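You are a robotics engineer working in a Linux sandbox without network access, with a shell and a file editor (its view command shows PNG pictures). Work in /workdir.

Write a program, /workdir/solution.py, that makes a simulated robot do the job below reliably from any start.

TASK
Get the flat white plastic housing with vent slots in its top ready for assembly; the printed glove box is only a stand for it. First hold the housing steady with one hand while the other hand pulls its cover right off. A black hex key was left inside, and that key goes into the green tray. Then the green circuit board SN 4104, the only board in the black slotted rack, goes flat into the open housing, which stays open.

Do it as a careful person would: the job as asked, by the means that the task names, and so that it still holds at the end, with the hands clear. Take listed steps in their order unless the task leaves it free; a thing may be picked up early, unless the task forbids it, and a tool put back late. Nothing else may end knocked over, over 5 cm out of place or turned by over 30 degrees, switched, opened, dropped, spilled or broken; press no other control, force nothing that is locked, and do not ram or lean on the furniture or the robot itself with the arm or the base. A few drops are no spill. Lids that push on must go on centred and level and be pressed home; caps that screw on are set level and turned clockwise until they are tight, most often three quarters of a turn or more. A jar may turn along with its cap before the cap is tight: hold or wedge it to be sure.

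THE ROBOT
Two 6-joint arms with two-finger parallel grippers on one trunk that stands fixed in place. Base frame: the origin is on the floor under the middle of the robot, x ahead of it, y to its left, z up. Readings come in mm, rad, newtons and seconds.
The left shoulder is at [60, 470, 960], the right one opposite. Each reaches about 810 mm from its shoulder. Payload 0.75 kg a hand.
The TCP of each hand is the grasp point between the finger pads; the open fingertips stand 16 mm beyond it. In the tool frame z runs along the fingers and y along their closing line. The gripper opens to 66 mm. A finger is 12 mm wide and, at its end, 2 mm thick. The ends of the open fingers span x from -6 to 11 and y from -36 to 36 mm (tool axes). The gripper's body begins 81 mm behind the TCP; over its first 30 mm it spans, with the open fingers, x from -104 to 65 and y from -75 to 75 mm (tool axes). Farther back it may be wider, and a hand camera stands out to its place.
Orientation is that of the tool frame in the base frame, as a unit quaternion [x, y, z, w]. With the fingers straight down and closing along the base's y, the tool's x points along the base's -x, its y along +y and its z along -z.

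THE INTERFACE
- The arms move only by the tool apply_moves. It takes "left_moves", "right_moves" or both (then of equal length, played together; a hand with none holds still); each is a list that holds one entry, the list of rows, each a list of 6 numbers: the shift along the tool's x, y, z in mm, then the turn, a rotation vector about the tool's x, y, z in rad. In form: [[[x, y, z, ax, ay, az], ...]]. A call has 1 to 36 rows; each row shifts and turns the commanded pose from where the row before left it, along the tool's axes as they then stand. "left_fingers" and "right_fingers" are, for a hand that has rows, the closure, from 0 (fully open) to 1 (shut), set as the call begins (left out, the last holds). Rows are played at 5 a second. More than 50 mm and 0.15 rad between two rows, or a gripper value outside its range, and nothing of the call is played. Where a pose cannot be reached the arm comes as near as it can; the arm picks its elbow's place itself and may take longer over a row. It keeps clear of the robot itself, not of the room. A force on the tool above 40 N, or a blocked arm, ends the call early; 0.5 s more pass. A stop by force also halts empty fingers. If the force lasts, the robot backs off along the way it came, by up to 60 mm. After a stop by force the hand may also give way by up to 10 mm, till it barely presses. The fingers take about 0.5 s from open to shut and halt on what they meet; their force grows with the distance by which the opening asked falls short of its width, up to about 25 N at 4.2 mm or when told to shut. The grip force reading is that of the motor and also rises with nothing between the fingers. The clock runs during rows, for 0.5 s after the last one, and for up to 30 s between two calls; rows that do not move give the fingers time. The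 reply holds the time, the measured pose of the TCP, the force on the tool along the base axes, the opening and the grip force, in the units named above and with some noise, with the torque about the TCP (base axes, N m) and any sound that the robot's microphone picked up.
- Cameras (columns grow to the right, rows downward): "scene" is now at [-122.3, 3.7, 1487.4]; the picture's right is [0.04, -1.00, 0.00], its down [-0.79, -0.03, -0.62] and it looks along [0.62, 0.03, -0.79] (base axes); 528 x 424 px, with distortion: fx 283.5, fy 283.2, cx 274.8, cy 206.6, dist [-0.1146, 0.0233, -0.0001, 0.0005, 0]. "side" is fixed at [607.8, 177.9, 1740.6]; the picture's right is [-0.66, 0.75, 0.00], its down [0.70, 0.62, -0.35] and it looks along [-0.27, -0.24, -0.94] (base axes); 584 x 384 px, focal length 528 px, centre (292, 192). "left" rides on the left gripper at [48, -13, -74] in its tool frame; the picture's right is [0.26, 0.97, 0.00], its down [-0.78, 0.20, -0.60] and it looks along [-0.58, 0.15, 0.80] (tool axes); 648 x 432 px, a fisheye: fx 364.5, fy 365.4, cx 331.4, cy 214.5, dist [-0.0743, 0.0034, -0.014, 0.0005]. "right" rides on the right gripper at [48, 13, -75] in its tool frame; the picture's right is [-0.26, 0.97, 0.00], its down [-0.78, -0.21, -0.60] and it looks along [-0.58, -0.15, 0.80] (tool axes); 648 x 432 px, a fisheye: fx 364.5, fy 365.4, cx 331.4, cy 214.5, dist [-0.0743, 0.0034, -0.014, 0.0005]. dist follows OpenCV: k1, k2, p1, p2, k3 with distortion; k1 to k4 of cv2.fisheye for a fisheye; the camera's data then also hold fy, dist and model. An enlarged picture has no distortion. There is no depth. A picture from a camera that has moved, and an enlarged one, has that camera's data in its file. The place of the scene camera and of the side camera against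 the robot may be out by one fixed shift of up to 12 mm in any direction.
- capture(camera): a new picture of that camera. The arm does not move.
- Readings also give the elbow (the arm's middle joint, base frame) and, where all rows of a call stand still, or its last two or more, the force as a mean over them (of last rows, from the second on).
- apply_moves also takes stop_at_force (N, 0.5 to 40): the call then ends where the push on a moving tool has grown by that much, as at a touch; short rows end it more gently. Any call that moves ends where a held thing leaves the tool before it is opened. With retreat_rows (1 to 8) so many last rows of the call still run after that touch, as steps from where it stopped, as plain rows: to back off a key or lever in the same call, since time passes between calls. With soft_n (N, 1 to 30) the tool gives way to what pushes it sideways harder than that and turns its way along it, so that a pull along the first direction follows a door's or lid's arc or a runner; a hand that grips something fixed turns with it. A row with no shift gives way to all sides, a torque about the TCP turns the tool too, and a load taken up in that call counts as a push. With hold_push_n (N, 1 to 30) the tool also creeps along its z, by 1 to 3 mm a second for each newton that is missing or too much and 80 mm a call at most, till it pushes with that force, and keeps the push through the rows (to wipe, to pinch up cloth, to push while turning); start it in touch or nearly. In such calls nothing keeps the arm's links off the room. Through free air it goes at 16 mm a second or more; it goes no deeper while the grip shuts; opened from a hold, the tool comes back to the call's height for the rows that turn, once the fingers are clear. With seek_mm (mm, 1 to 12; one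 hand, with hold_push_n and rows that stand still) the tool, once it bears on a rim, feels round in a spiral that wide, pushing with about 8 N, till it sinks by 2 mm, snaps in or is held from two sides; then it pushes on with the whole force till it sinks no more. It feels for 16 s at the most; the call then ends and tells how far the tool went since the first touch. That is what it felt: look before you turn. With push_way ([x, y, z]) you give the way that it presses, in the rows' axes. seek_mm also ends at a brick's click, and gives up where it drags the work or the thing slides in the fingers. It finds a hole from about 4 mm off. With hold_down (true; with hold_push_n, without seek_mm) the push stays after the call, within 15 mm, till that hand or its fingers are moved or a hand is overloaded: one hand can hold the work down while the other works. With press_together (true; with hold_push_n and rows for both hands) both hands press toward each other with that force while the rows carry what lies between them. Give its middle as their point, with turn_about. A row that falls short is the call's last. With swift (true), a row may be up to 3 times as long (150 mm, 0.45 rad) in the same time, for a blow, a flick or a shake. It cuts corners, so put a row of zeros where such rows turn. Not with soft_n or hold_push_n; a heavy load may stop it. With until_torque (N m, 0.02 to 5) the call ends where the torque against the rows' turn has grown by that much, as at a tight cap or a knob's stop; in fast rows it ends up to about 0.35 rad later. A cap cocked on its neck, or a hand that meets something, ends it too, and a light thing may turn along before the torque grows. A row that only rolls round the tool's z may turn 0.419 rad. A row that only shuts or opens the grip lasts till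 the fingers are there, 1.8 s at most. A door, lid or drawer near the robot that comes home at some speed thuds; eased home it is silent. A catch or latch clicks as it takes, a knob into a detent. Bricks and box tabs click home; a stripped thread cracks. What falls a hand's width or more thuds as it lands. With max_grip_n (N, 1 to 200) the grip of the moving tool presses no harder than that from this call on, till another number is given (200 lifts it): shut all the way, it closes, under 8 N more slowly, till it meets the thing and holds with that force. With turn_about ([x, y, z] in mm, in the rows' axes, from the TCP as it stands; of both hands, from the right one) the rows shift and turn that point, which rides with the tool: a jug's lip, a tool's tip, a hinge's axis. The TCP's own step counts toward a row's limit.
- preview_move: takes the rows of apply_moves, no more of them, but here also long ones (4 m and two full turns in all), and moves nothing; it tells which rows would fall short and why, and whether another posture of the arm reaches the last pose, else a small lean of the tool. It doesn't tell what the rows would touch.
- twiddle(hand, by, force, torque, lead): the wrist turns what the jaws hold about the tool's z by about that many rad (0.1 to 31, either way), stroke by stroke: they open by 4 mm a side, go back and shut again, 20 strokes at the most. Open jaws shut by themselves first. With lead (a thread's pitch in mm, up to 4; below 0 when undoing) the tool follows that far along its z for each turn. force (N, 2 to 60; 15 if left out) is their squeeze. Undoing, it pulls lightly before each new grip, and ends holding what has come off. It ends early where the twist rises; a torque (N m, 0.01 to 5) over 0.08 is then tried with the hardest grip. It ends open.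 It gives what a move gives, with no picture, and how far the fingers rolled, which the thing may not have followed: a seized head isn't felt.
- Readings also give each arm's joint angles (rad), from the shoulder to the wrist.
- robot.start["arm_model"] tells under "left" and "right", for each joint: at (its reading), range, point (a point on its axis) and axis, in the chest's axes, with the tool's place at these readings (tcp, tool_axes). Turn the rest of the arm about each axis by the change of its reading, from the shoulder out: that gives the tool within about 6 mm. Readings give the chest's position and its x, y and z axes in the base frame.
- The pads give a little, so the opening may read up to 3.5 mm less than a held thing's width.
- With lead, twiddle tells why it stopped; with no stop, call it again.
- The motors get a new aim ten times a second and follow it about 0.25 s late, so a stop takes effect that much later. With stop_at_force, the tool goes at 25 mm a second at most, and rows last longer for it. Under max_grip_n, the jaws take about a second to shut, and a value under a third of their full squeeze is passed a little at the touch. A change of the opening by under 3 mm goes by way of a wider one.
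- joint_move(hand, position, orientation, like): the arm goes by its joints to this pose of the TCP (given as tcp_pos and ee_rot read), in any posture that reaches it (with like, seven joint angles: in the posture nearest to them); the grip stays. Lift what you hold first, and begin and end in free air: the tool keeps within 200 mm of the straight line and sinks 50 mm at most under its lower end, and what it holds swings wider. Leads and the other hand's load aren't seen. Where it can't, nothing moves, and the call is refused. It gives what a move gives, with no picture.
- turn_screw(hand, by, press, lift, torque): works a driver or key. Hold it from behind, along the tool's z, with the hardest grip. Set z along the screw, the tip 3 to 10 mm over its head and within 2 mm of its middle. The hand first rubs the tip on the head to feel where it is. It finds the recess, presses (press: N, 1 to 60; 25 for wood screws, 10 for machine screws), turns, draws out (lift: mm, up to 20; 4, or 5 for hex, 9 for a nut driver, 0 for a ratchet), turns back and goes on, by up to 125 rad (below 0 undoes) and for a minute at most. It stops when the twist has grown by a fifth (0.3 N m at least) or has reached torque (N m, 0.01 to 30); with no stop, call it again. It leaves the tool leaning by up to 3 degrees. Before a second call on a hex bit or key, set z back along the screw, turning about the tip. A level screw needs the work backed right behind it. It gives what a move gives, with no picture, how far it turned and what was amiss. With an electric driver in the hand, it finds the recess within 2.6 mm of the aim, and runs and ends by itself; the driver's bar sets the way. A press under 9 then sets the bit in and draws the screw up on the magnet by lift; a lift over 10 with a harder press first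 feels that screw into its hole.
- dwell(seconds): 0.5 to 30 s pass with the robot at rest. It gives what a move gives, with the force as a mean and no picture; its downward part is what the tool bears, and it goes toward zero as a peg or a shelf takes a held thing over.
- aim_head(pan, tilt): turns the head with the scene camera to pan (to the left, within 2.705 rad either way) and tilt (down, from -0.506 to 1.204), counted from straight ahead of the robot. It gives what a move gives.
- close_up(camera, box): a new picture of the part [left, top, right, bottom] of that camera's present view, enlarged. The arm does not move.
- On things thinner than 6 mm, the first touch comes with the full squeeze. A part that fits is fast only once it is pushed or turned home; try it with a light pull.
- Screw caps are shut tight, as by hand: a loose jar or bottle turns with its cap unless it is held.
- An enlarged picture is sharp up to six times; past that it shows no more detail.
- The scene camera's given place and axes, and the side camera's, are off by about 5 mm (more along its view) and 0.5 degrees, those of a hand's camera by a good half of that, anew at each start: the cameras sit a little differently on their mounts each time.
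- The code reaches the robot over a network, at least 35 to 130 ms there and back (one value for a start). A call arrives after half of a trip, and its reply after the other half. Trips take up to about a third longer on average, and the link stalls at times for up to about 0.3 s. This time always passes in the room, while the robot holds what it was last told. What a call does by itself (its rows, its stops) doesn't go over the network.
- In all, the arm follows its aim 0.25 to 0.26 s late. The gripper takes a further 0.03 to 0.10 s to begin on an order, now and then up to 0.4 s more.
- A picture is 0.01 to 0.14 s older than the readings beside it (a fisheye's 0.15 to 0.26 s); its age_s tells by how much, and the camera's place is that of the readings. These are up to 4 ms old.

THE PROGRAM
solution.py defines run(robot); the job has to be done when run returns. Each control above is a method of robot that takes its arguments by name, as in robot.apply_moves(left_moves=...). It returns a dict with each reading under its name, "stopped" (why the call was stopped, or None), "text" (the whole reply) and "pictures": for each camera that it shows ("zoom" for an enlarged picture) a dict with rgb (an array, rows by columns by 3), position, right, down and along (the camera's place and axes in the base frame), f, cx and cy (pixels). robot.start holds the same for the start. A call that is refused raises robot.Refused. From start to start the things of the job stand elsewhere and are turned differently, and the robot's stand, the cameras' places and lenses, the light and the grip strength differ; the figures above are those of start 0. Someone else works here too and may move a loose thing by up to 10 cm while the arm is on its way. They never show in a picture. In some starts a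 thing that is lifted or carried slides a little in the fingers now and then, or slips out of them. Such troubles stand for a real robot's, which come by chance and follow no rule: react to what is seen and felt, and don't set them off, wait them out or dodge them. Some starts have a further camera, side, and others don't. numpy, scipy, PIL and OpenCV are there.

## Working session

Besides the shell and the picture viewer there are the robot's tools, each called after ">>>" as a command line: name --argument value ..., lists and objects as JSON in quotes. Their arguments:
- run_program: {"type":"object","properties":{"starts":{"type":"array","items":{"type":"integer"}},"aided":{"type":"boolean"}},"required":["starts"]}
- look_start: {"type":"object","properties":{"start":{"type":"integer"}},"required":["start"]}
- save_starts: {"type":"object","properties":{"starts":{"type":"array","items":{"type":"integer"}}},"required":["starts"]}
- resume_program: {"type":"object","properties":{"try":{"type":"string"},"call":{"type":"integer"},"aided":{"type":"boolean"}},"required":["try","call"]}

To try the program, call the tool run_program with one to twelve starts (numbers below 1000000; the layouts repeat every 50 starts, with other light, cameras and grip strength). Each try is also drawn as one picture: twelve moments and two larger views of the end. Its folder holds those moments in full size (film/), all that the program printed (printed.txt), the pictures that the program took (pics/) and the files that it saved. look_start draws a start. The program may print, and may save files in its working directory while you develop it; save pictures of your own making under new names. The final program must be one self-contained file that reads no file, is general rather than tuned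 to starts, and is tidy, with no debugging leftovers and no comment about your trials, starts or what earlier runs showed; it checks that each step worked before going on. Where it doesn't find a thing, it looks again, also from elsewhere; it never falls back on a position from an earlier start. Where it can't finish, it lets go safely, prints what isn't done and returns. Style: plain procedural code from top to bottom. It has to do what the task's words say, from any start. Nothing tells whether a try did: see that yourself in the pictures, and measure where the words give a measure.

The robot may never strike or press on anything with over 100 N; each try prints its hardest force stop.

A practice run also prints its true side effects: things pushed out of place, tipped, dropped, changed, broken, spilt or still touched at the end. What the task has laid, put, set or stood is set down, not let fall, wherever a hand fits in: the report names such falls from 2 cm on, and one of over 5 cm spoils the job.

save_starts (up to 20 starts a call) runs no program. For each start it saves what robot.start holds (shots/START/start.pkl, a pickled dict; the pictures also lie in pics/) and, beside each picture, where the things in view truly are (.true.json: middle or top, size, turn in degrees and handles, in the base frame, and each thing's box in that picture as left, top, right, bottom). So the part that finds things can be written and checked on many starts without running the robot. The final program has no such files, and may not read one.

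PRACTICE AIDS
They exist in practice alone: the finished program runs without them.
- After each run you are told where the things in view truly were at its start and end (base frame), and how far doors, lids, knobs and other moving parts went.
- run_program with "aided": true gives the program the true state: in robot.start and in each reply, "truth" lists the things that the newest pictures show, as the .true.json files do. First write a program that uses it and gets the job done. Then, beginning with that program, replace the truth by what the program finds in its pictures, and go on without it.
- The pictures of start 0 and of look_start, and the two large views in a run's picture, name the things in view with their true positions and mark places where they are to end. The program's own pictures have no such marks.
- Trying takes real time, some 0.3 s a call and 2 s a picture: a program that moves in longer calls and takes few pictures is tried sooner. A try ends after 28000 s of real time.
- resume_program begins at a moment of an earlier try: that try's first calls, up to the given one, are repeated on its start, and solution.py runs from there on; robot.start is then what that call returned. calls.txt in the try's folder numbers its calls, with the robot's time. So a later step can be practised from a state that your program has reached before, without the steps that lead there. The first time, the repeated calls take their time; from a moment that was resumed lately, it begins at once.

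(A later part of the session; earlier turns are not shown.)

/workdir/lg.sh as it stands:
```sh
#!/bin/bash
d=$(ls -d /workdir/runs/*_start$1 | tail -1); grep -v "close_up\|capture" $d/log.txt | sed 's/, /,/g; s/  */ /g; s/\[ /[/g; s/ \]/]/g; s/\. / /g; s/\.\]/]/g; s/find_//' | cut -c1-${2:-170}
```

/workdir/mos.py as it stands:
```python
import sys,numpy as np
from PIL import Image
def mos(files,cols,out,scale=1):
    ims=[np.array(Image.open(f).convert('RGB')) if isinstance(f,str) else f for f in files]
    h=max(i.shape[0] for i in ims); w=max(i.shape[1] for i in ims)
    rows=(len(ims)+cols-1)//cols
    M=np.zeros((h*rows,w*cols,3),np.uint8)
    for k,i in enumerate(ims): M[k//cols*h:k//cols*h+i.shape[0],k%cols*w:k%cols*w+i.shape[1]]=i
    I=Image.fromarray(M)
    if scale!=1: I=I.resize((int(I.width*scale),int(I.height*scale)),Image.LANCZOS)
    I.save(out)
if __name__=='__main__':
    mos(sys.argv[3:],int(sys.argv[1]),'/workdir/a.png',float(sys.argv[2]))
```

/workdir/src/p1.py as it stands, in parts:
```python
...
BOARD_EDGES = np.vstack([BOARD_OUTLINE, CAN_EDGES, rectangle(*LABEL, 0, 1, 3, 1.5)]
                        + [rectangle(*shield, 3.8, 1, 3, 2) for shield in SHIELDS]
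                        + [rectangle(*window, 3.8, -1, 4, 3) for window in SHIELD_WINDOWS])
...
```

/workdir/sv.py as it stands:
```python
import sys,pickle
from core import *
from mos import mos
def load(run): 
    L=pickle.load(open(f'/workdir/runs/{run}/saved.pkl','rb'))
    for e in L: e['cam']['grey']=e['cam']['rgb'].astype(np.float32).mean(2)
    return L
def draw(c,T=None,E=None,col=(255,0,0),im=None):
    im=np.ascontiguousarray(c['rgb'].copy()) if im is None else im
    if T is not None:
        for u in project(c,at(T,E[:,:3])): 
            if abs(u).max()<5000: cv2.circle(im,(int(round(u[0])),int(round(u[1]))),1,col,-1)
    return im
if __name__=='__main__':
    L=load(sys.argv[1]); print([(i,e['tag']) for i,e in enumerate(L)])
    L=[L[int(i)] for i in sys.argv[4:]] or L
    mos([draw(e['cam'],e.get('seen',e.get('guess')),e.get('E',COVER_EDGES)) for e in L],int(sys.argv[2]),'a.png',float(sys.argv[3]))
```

```bash
cd /workdir; ./lg.sh 12 | sed -n '/== pick_board/,$p' | head -26 | cut -c1-130; echo; ./lg.sh 94 | sed -n '/== move_board/,/== lower_board/p' | grep -v " rim\|calibrate" | head -30 | cut -c1-130; for s in 51 94 79 98 12 42 7 25; do ./lg.sh $s | grep "green_around" | cut -c1-60; done
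```

```text
== pick_board
#160 274s r n3 [562 -150 948] lag[1.1 -1.1 1.1] d545 F18 op66.0 
#161 275s r n2 [562 -150 917] lag[1 -0.9 1.1] d538 F4 op66.0 
 28 board [541.9 -163.2 873.6] h-0.3 t0.6 (0.8,0.74,1) 
#163 277s r n1 [562 -150 909] lag[0.6 -1.2 -0.8] d535 F6 op47.8 
#164 278s r n2 [562 -151 897] lag[0.5 -0.7 -0.4] d532 F7 op47.8 
#165 280s rP n5 [562 -150 880] lag[0.5 -1.1 -0.3] d530 F6 op47.8 
#166 281s rP n1 [563 -150 879] lag[0.1 -0.9 -0.7] d530 F6 op47.8 
#167 283s r n0 [563 -150 879] lag[-0.2 -1.3 -0.6] d529 F10 op35.1 
#168 285s r n4 [563 -149 891] lag[0.3 -1 -0.4] d531 F9 op35.1 B[539,-169,881]/-90/0 
#169 286s r n4 [563 -149 927] lag[-0.2 0.4 -0.3] d537 F10 op35.1 B[539,-169,917]/-90/0 
 29 rim [501.9 75.4 911.1] h1.5 t0.0 5.7 
== lower_board
#173 295s r n16 [538 -15 939] lag[0 0 0] d554 F17 op0.1 B[521,-57,843]/-90/35 radio module[965,80,915]/-84/0 STOP stopped in row 1
#174 297s r n7 [516 81 971] lag[2.1 2.1 -16.5] d581 F26 op0.1 radio module[712,224,819]/-1/0 
#175 298s r n2 [520 83 955] lag[-1.4 -0.4 -0.5] d583 F27 op0.1 
Trouble: the board has slipped out of the hand.
#176 300s r n2 [520 83 985] lag[-0.2 0.1 -3.9] d589 F9 op0.1 
#178 308s r n36 [229 -561 1115] lag[0.9 0.9 5.4] d415 F11 op0.1 
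== move_board
 30 rim [502.7 75.7 911.1] h1.5 t0.0 5.5 
 31 board None (0.33,0.18,1) 
 32 board [532.5 -53 845.4] h0.8 t35.0 (0.7,0.82,4) 
Trouble: the board lies where the hand cannot grip it.
== move_board
 33 rim [501.9 75.6 911.1] h1.5 t0.0 5.7 

== move_board
 28 board None (0.37,0.07,1) 
 29 board [350.5 -205.2 806.9] h91.0 t1.5 (0.8,0.87,1) 
 = plan_board (array([-0.1, 0 ,-1]),23.0,180,3)
#158 269s r n25 [351 -37 961] lag[0.6 -0.9 1.9] d550 F21 op65.5 
#160 275s r n21 [336 -204 947] lag[0.3 -2.4 -1.3] d442 F18 op65.5 
#161 276s r n2 [338 -204 905] lag[-1.6 -3 -1.9] d428 F6 op65.5 
 31 board [341.1 -206.8 818.9] h89.9 t0.7 (0.87,0.91,1) 
 = plan_board (array([0 , 0.6,-0.8]),35.5,0,0)
== pick_board
#163 280s r n2 [338 -203 947] lag[0.7 -0.5 -2] d443 F8 op65.5 
#164 285s r n21 [331 -186 947] lag[-1.8 0.3 1] d514 F19 op65.5 
#165 286s r n4 [331 -186 874] lag[-1.5 -0.5 -10.8] d494 F24 op64.7 
 32 board [342.3 -207 819.9] h89.8 t0.6 (0.87,0.72,1) 
#167 288s r n1 [330 -183 870] lag[-0.2 -3.8 -15.9] d493 F30 op47.3 B[351,-222,814]/0/0 R[372,-224,830]/-90/0 
#168 290s r n4 [331 -182 869] lag[0 -0 -0] d492 F2 op48.5 B[351,-220,814]/0/0 R[372,-221,830]/-90/0 STOP stopped in row 5 (right h
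#169 292s r n4 [332 -183 863] lag[-2 -3.8 -20.5] d491 F30 op46.7 
#170 293s r n3 [332 -182 863] lag[-0 0 -0] d491 F3 op47.1 STOP stopped in row 3 (right hand): the force on the tool passed its lim
#171 294s r n3 [332 -182 863] lag[-2.2 -4.1 -20.4] d491 F30 op46.9 
#172 296s r n3 [332 -182 863] lag[0 0 -0] d491 F2 op47.5 STOP stopped in row 3 (right hand): the force on the tool passed its limi
#173 297s r n3 [333 -182 863] lag[-2.6 -4.8 -20.3] d491 F36 op46.5 
#174 298s r n3 [332 -182 863] lag[0 0 0] d491 F2 op47.0 STOP stopped in row 3 (right hand): the force on the tool passed its limit
Trouble: the right hand is held up on its way.
#175 300s r n4 [332 -181 955] lag[-0.1 -0.7 -5.7] d512 F9 op47.3 
#176 304s r n17 [230 -561 1114] lag[0.8 1.4 6.6] d413 F13 op47.3 
== move_board
 36 board None (0.37,0.06,1) 
 37 board [346.5 -204.3 812.7] h90.8 t1.3 (0.78,0.87,1) 
 = plan_board (array([0.6, 0 ,-0.8]),23.0,0,0)
#192 337s r n28 [302 41 966] lag[0.1 1.6 9.3] d545 F21 op66.0 
 19 green_around False ((0.44),(0.68)) 
 21 green_around True ((0.42),(0.992)) 
 19 green_around True ((0.39),(0.998)) 
 19 green_around True ((0.37),(0.998)) 
 19 green_around True ((0.37),(0.947)) 
 19 green_around True ((0.59),(0.991)) 
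 19 green_around True ((0.41),(0.967)) 
 19 green_around True ((0.41),(0.97)) 
```

```bash
cd /workdir; python3 -c "
from sv import *
L=load('033_start12'); M=load('033_start94')
a=[e for e in L if e['tag']=='find_board']; b=[e for e in M if e['tag']=='find_board']
mos([draw(e['cam'],e['seen'],BOARD_EDGES) for e in (a[2],a[-1],b[1],b[2])],2,'a.png',0.8)
"
```

```text
(no output)
```

View /workdir/a.png

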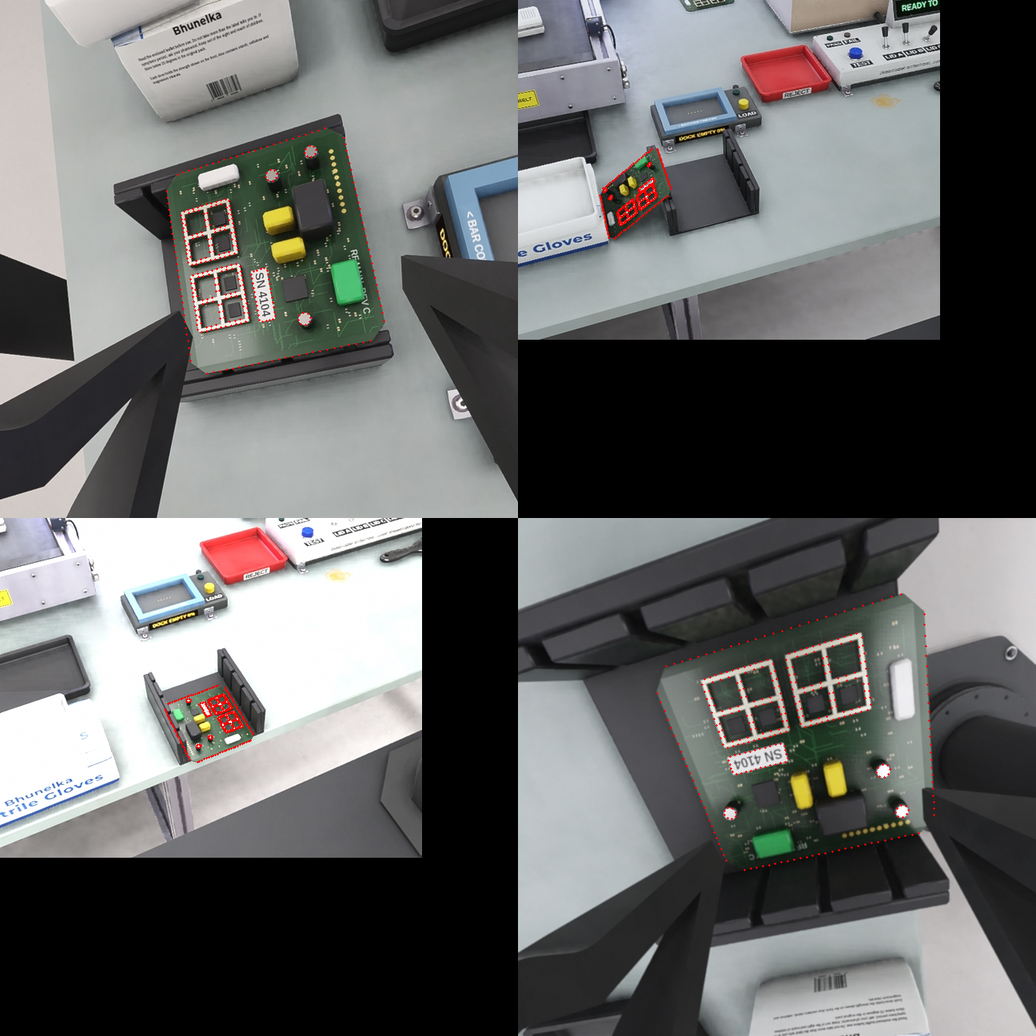

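```bash
cd /workdir && ls && wc -l src/*.py && cat mk.sh && cat ed1.py && cp -r src src_v6
```

```text
V.pkl
a.png
an1.py
an10.py
an11.py
an12.py
an13.py
an14.py
an15.py
an16.py
an17.py
an18.py
an19.py
an2.py
an20.py
an21.py
an22.py
an23.py
an24.py
an25.py
an26.py
an27.py
an28.py
an29.py
an3.py
an4.py
an5.py
an6.py
an7.py
an8.py
an8a.py
an9.py
b.png
core.py
ed1.py
ed2.py
exp.py
jl.py
jl2.py
kin.py
lg.sh
lib.py
lib0.py
ls.sh
m_scene.png
m_side.png
mk.sh
mos.py
pics
plot.py
rim2.py
rimset.pkl
rimset.py
rimset2.pkl
runs
shots
solution.py
src
src_v1
src_v2
src_v3
src_v4
src_v5
start0
sv.py
t_rim.py
tl.py
vis.py
   72 src/dev.py
    0 src/exp.py
   39 src/exp2.py
  375 src/p0.py
  452 src/p1.py
  140 src/p3.py
  612 src/p4.py
 1690 total
#!/bin/bash
cd /workdir/src; cat p0.py p1.py $(ls p2.py 2>/dev/null) p3.py $(ls p4.py 2>/dev/null) > ../core.py; cat ../core.py $1 dev.py > ../solution.py; cd ..; python3 -c "import solution"
import re
def sub(f,a,b,n=1):
    s=open(f).read(); assert s.count(a)>=1,(f,a); assert n==0 or s.count(a)==n,(f,a,s.count(a)); open(f,'w').write(s.replace(a,b))
def block(f,start,end,new):
    s=open(f).read(); i=s.index(start); j=s.index(end,i) if end else len(s); open(f,'w').write(s[:i]+new+s[j:])
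```

```bash
cd /workdir && cat src/p0*.py
```

```text
"""Opens the vented housing, puts the hex key into the green tray and lays the circuit board into the housing.

Lengths are in mm. A pose is a 4 x 4 matrix. A hand's pose has the tool's axes and lies midway between the fingertips.
"""
import cv2
import numpy as np
from numpy.linalg import inv, norm
from scipy.ndimage import gaussian_filter1d, map_coordinates
from scipy.spatial.transform import Rotation

STATE = {}
ARMS = {}
X, Y, Z = np.eye(3)
NOTHING = np.zeros((0, 3))


# ---------------------------------------------------------------- geometry

def unit(vector):
    return np.asarray(vector, float) / norm(vector)


def turn(axis, degrees):
    return Rotation.from_rotvec(np.asarray(axis) * np.radians(degrees)).as_matrix()


def rotvec(matrix):
    return Rotation.from_matrix(matrix[:3, :3]).as_rotvec()


def pose(axes=np.eye(3), origin=(0, 0, 0)):
    return np.vstack([np.column_stack([axes[:3, :3], origin]), [0, 0, 0, 1]])


def at(frame, points):
    return np.asarray(points, float) @ frame[:3, :3].T + frame[:3, 3]


def shifted(frame, shift):
    return pose(frame, frame[:3, 3] + shift)


def heading(frame):
    return np.degrees(np.arctan2(frame[1, 0] - frame[0, 1], frame[0, 0] + frame[1, 1]))


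def tilt(frame):
    return np.degrees(np.arccos(np.clip(frame[2, 2], -1, 1)))


def levelled(frame):
    return pose(turn(Z, heading(frame)), frame[:3, 3])


def between(start, end, step, angle_step):
    """Evenly spaced poses on the straight way from start (left out) to end."""
    shift, spin = end[:3, 3] - start[:3, 3], rotvec(end @ inv(start))
    count = int(max(norm(shift) / step, norm(spin) / angle_step)) + 1
    return [pose(Rotation.from_rotvec(spin * part).as_matrix() @ start[:3, :3], start[:3, 3] + shift * part)
            for part in np.arange(1, count + 1) / count]


# ---------------------------------------------------------------- the arms

SIDE = {'left': -1, 'right': 1}
UPPER_ARM, UPPER_BEND, FOREARM = 305.94, 0.1974, 300.0
TIP = np.array([3.5, 0, 16])
WRIST_TO_TIP = TIP + [0, 0, 200]
FLANGE = np.array([[0, 0, 1.0], [0, 1, 0], [-1, 0, 0]])
JOINT_MIN = np.array([-3.054, -1.815, 0.035, -3.054, -1.833, -3.054])
JOINT_MAX = np.array([3.054, 1.222, 3.107, 3.054, 2.199, 3.054])
JOINT_PLAY = np.radians([[-0.15, 0, -0.32, -0.12, -0.25, -0.1], [0.15, 0.68, 0.36, 0.08, 0.05, 0.12]])
SHOULDER_LOAD = np.radians([-2.3, -0.76]) / 500
JOINT_SAG = np.radians([0, -0.6, 0, 0, 0, 0])
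ERROR_DOUBT = np.array([*np.radians([1.2, 1, 1.3, 3, 1.7, 4.5]), 7, 7, 7])
ERROR_DRIFT = np.array([*np.radians([0.1, 0.1, 0.1, 0.2, 0.2, 0.2]), 4, 4, 3])
SIGHT_NOISE = np.array([0.3, 0.3, 0.3, *np.radians([0.2, 0.2, 0.4])])
FULL_REACH = 596
OPENING = 66


def pointing(azimuth, pitch, roll=0):
    """Tool axes for fingers that point to azimuth and dip by pitch; at roll 0 the hand's camera is underneath."""
    return turn(Z, azimuth) @ turn(Y, pitch) @ turn(X, roll) @ FLANGE


def shoulder(hand):
    return np.array([60.0, -470.0 * SIDE[hand], 960.0])


def forward(hand, joints):
    waist, lift, elbow, twist, bend, roll = np.degrees(joints)
    side = SIDE[hand]
    upper = turn(Z, side * waist) @ turn(Y, lift + np.degrees(UPPER_BEND))
    fore = turn(Z, side * waist) @ turn(Y, lift + elbow - 90)
    tool = fore @ turn(X, side * twist) @ turn(Y, bend) @ turn(X, side * roll) @ FLANGE
    return pose(tool, shoulder(hand) + upper @ Z * UPPER_ARM + fore @ X * FOREARM + tool @ WRIST_TO_TIP)


def inverse(hand, target, reach=FULL_REACH, margin=0.06, offsets=0):
    """The joint angles for a pose, less their offsets, or None where the arm can't take it."""
    wrist = at(target, -WRIST_TO_TIP) - shoulder(hand)
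    span = norm(wrist)
    if not 200 < span < reach:
        return None
    waist = np.arctan2(wrist[1], wrist[0])
    lift = (np.arccos(wrist[2] / span) - UPPER_BEND
            - np.arccos((span ** 2 + UPPER_ARM ** 2 - FOREARM ** 2) / (2 * span * UPPER_ARM)))
    elbow = np.pi + UPPER_BEND - np.arccos((UPPER_ARM ** 2 + FOREARM ** 2 - span ** 2) / (2 * UPPER_ARM * FOREARM))
    rest = (turn(Z, np.degrees(waist)) @ turn(Y, np.degrees(lift + elbow) - 90)).T @ target[:3, :3] @ FLANGE.T
    side = SIDE[hand]
    joints = np.array([side * waist, lift, elbow, side * np.arctan2(rest[1, 0], -rest[2, 0]),
                       np.arccos(np.clip(rest[0, 0], -1, 1)), side * np.arctan2(rest[0, 1], rest[0, 2])]) - offsets
    inside = np.all(joints > JOINT_MIN + margin) and np.all(joints < JOINT_MAX - margin)
    return joints if inside and joints[4] > 3 * margin else None


def read_pose(hand):
    reply = STATE['reply']
    tool = pose(Rotation.from_quat(reply[hand + '_ee_rot']).as_matrix(), reply[hand + '_tcp_pos'])
    return pose(tool, at(tool, TIP))


def read_joints(hand):
    joints = inverse(hand, read_pose(hand), UPPER_ARM + FOREARM, 0)
    return np.delete(STATE['reply'][hand + '_joint angles'], 2) if joints is None else joints


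def opening(hand):
    return STATE['reply'][hand + '_opening']


def true_pose(hand, joints, errors=None):
    """Where the hand is at these readings, given the arm's errors: six joint offsets and a shift of its base."""
    errors = ARMS[hand]['errors'] if errors is None else errors
    return shifted(forward(hand, joints + errors[:6]), errors[6:])


def hand_pose(hand):
    return true_pose(hand, read_joints(hand))


def tip(hand):
    return hand_pose(hand)[:3, 3]


def forget_errors(hand):
    ARMS[hand].update(errors=np.zeros(9), doubt=np.diag(ERROR_DOUBT ** 2))


def calibrate(hand, seen, known):
    """Corrects the arm's errors (a Kalman filter) by a thing that its camera shows at seen and that lies at known."""
    def miss(errors):
        thing = true_pose(hand, read_joints(hand), errors) @ relative
        return np.concatenate([(thing - known)[:3, 3], rotvec(thing @ inv(known))])

    arm, relative = ARMS[hand], inv(hand_pose(hand)) @ seen
    before, doubt = arm['errors'], arm['doubt'] + np.diag(ERROR_DRIFT ** 2)
    for _ in range(3):
        errors = arm['errors']
        slope = np.column_stack([miss(errors + 1e-4 * step) - miss(errors) for step in np.eye(9)]) / 1e-4
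        gain = doubt @ slope.T @ inv(slope @ doubt @ slope.T + np.diag(SIGHT_NOISE ** 2))
        arm['errors'] = before - gain @ (miss(errors) - slope @ (errors - before))
    arm['doubt'] = doubt - gain @ slope @ doubt


def solve(hand, target, reach=FULL_REACH, margin=0.06):
    errors = ARMS[hand]['errors']
    return inverse(hand, shifted(target, -errors[6:]), reach, margin, errors[:6])


def strain(hand, *targets):
    """How far the arm has to stretch beyond its comfortable reach for these poses; infinite where it can't."""
    if any(solve(hand, target, FULL_REACH - 5, 0.15) is None for target in targets):
        return np.inf
    base = shoulder(hand) + ARMS[hand]['errors'][6:]
    return max(0, *(norm(at(target, -WRIST_TO_TIP) - base) - 520 for target in targets))


def hand_points(width=OPENING):
    """Points on the outside of the fingers, their rail and the cameras, in the hand's frame."""
    fingers = [[x, side * y, -back] for back in (0, 4, 8, 13, 18, 24, 31, 39, 48, 58, 70) for side in (-1, 1)
               for x in (-4.85 - 0.34 * back, 4.85 + 0.2 * back) for y in (width / 2, width / 2 + 1.9 + 0.42 * back)]
    rail = [[x, y, -97] for x in (-20, 20) for y in (-75, 75)]
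    cameras = [[x, y, z] for x, z in ((-126, -130), (-111, -104), (-65, -100), (65, -97)) for y in (-30, 30)]
    return np.array(fingers + rail + cameras)


def intrusion(points, boxes):
    """How deep the points reach into the boxes (frame, x0, x1, y0, y1, top), which stand on the ground."""
    deepest = 0
    for frame, x0, x1, y0, y1, top in boxes:
        x, y, z = at(inv(frame), points).T
        deepest = max(deepest, np.min([x - x0, x1 - x, y - y0, y1 - y, top - z], 0).max())
    return deepest


def rise_over(points, boxes):
    """How far the points have to rise to be above the boxes."""
    rise = 0
    for frame, x0, x1, y0, y1, top in boxes:
        x, y, z = at(inv(frame), points).T
        rise = max(rise, (top - z)[(x0 < x) & (x < x1) & (y0 < y) & (y < y1)].max(initial=0))
    return rise


def first_reachable(hand, options, reach=FULL_REACH - 8, extras=()):
    """The first pose that the arm takes with room to spare, also when shifted by each of extras."""
    for option in options:
        if all(solve(hand, shifted(option, extra), reach, 0.15) is not None for extra in (0, *extras)):
            return option
    return None


def leads(hand, joints):
    """How far each joint trails its order while its angle falls (first row) and while it grows (second row)."""
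    lever = norm((at(forward(hand, joints), -WRIST_TO_TIP / 2) - shoulder(hand))[:2])
    trailing = JOINT_PLAY.copy()
    trailing[:, 1] += ARMS[hand]['stiction'] + lever * SHOULDER_LOAD
    return trailing


def drive(hand, path, width=None, pressing=False, rest=1, **limits):
    """Plays a list of joint angles, each joint led by its friction. Returns False after a stop.

    A free move teaches the shoulder's friction or, after a stop, where the robot's command was left. From one
    pressing call to the next the path goes on from the last aim, so what the hand is short of stays as force.
    """
    arm = ARMS[hand]
    joints = arm['aim'] if pressing and arm['loaded'] else read_joints(hand)
    last, rows, driven = forward(hand, arm['order']), [], False
    if path and arm['loaded'] and not pressing:
        arm['order'] = joints + np.clip(arm['order'] - joints, *leads(hand, joints))
    for following in path:
        way = (following > joints).astype(int)
        going = np.abs(following - joints) > np.radians(np.where(way == arm['way'], 0.02, 0.07))
        arm['way'] = np.where(going, way, arm['way'])
        arm['order'] = np.where(going, following + leads(hand, following)[way, range(6)], arm['order'])
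        joints, driven = np.where(going, following, joints), driven or going[1]
        for frame in between(last, forward(hand, arm['order']), 45, 0.14):
            step = pose(origin=TIP) @ inv(last) @ frame @ pose(origin=-TIP)
            rows.append([*map(float, step[:3, 3]), *map(float, rotvec(step))])
            last = frame
    if path:
        arm.update(aim=joints, loaded=pressing)
    if width is not None:
        arm['closure'] = float(1 - width / OPENING)
    rows += [[0.0] * 6] * rest
    for first in range(0, len(rows), 36):
        orders = {hand + '_moves': [rows[first:first + 36]], hand + '_fingers': arm['closure'], **limits}
        STATE['reply'] = STATE['robot'].apply_moves(**orders)
        STATE['heard'] += [line for line in STATE['reply']['text'].splitlines() if line.startswith('heard')]
        if STATE['reply']['stopped']:
            arm.update(order=read_joints(hand), aim=read_joints(hand), loaded=True, stopped=True)
            return False
    if driven and not pressing and arm['stopped']:
        arm.update(order=arm['order'] + read_joints(hand) - joints, stopped=False)
    elif driven and not pressing:
        aimed, read = forward(hand, joints)[:3, 3], read_pose(hand)[:3, 3]
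        too_high = (read - aimed)[2] / max(norm((aimed - shoulder(hand))[:2]), 300)
        arm['stiction'][arm['way'][1]] += np.clip(0.5 * too_high, -0.005, 0.005)
        arm['stiction'] = np.clip(arm['stiction'], -0.015, 0.015)
    return True


def is_smooth(path):
    return all(joints is not None for joints in path) and np.abs(np.diff(path, axis=0)).max(initial=0) < 0.35


def straight_path(hand, start, target, step):
    """The joint angles along a straight way, or None where the arm can't follow it."""
    path = [solve(hand, frame, FULL_REACH + 4, 0.02) for frame in between(start, target, step, step / 250)]
    return path if is_smooth(path) else None


def joint_path(hand, target, floor, body):
    """A way by the joints, arched as far as it takes to keep the points of body above floor."""
    start, goal = read_joints(hand), solve(hand, target)
    if goal is None:
        return None
    parts = np.linspace(0, 1, int(np.abs(goal - start).max() / 0.07) + 3)[1:, None]
    floor = min(floor, at(target, body)[:, 2].min() - 5, at(hand_pose(hand), body)[:, 2].min() - 5)
    for rise in np.arange(0, 0.8, 0.05):
        path = start + (goal - start) * parts - rise * np.sin(np.pi * parts) * [0, 1, 0, 0, 0, 0]
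        if min(at(true_pose(hand, joints), body)[:, 2].min() for joints in path) > floor:
            break
    return list(path)


def follow(hand, path, target, width=None, pressing=False):
    if path is None:
        raise RuntimeError(f'the {hand} arm cannot reach {target[:3, 3].round()}')
    return drive(hand, path, width, pressing)


def move(hand, target, step=25, tolerance=np.inf, width=None):
    """A straight move through free air, repeated till the hand is within tolerance (one for all axes, or three)."""
    for _ in range(7):
        done = follow(hand, straight_path(hand, hand_pose(hand), target, step), target, width)
        if done and np.all(np.abs(tip(hand) - target[:3, 3]) < tolerance):
            return
    if norm(tip(hand) - target[:3, 3]) > 8:
        raise RuntimeError(f'the {hand} hand is held up on its way')


def shift_hand(hand, shift, step=15):
    """Moves by as much of the shift as the arm reaches."""
    for part in (1, 0.8, 0.6, 0.4, 0.2):
        target = shifted(hand_pose(hand), part * np.asarray(shift))
        if straight_path(hand, hand_pose(hand), target, step) is not None:
            return move(hand, target, step)


def travel(hand, target, width=None, load=NOTHING, step=25, headroom=35):
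    """A move up, across with headroom over the housing, and down; load has the corners of a held thing."""
    body, floor = np.vstack([hand_points(), load]), STATE['top'] + headroom
    if (norm(at(target, body) - at(hand_pose(hand), body), axis=1).max() < 70
            and straight_path(hand, hand_pose(hand), target, step) is not None):
        return move(hand, target, step, width=width)
    rise = floor - at(hand_pose(hand), body)[:, 2].min()
    if rise > 3:
        shift_hand(hand, Z * rise, step)
    rise = max(0, floor - at(target, body)[:, 2].min())
    above = first_reachable(hand, [shifted(target, Z * rise * part) for part in (1, 0.7, 0.4)], FULL_REACH - 4)
    above = target if above is None else above
    for _ in range(4):
        path = straight_path(hand, hand_pose(hand), above, step) if len(load) else None
        if follow(hand, path or joint_path(hand, above, floor, body), above, width):
            return move(hand, target, step) if rise > 0 else None
    raise RuntimeError(f'the {hand} hand is held up on its way')


def carry(hand, target, load, boxes):
    """Takes a held thing to the target, no higher over the boxes than it has to go. Returns False after a stop."""
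    start, body = hand_pose(hand), np.vstack([hand_points(opening(hand)), load])
    height = start[2, 3] - target[2, 3]
    frames = between(shifted(start, -height * Z), target, 14, 0.06)
    needed = np.array([height] + [rise_over(at(frame, body), boxes) for frame in frames])
    apart = np.abs(np.arange(1, len(needed))[:, None] - np.arange(len(needed)))
    rises = (needed - 10 * np.maximum(apart - 1, 0)).max(1)
    path = [solve(hand, shifted(frame, Z * rise), FULL_REACH, 0.02) for frame, rise in zip(frames, rises)]
    return is_smooth(path) and drive(hand, path)


def aimed_pose(hand):
    return true_pose(hand, ARMS[hand]['aim']) if ARMS[hand]['loaded'] else hand_pose(hand)


def lag(hand):
    """How far a pressing hand is short of its aim."""
    return aimed_pose(hand)[:3, 3] - tip(hand)


def press_to(hand, target, step=10, width=None):
    """A straight move of the aim, for a hand that may touch something. Returns False after a stop."""
    return follow(hand, straight_path(hand, aimed_pose(hand), target, step), target, width, pressing=True)


def nudge(hand, shift):
    return press_to(hand, shifted(aimed_pose(hand), shift))


def lower_onto(hand, target, beyond):
    """Goes down to the target, and up to beyond farther, till the hand is borne. Returns its height above the target."""
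    free = press_to(hand, shifted(target, Z * 1.5), 4)
    while free and lag(hand)[2] > -2.5 and aimed_pose(hand)[2, 3] > target[2, 3] - beyond:
        free = nudge(hand, -2 * Z)
    return tip(hand)[2] - target[2, 3]


def set_fingers(hand, width, rest=5, **limits):
    for _ in range(3):
        if drive(hand, [], width, rest=rest, **limits):
            break
    return opening(hand)
```

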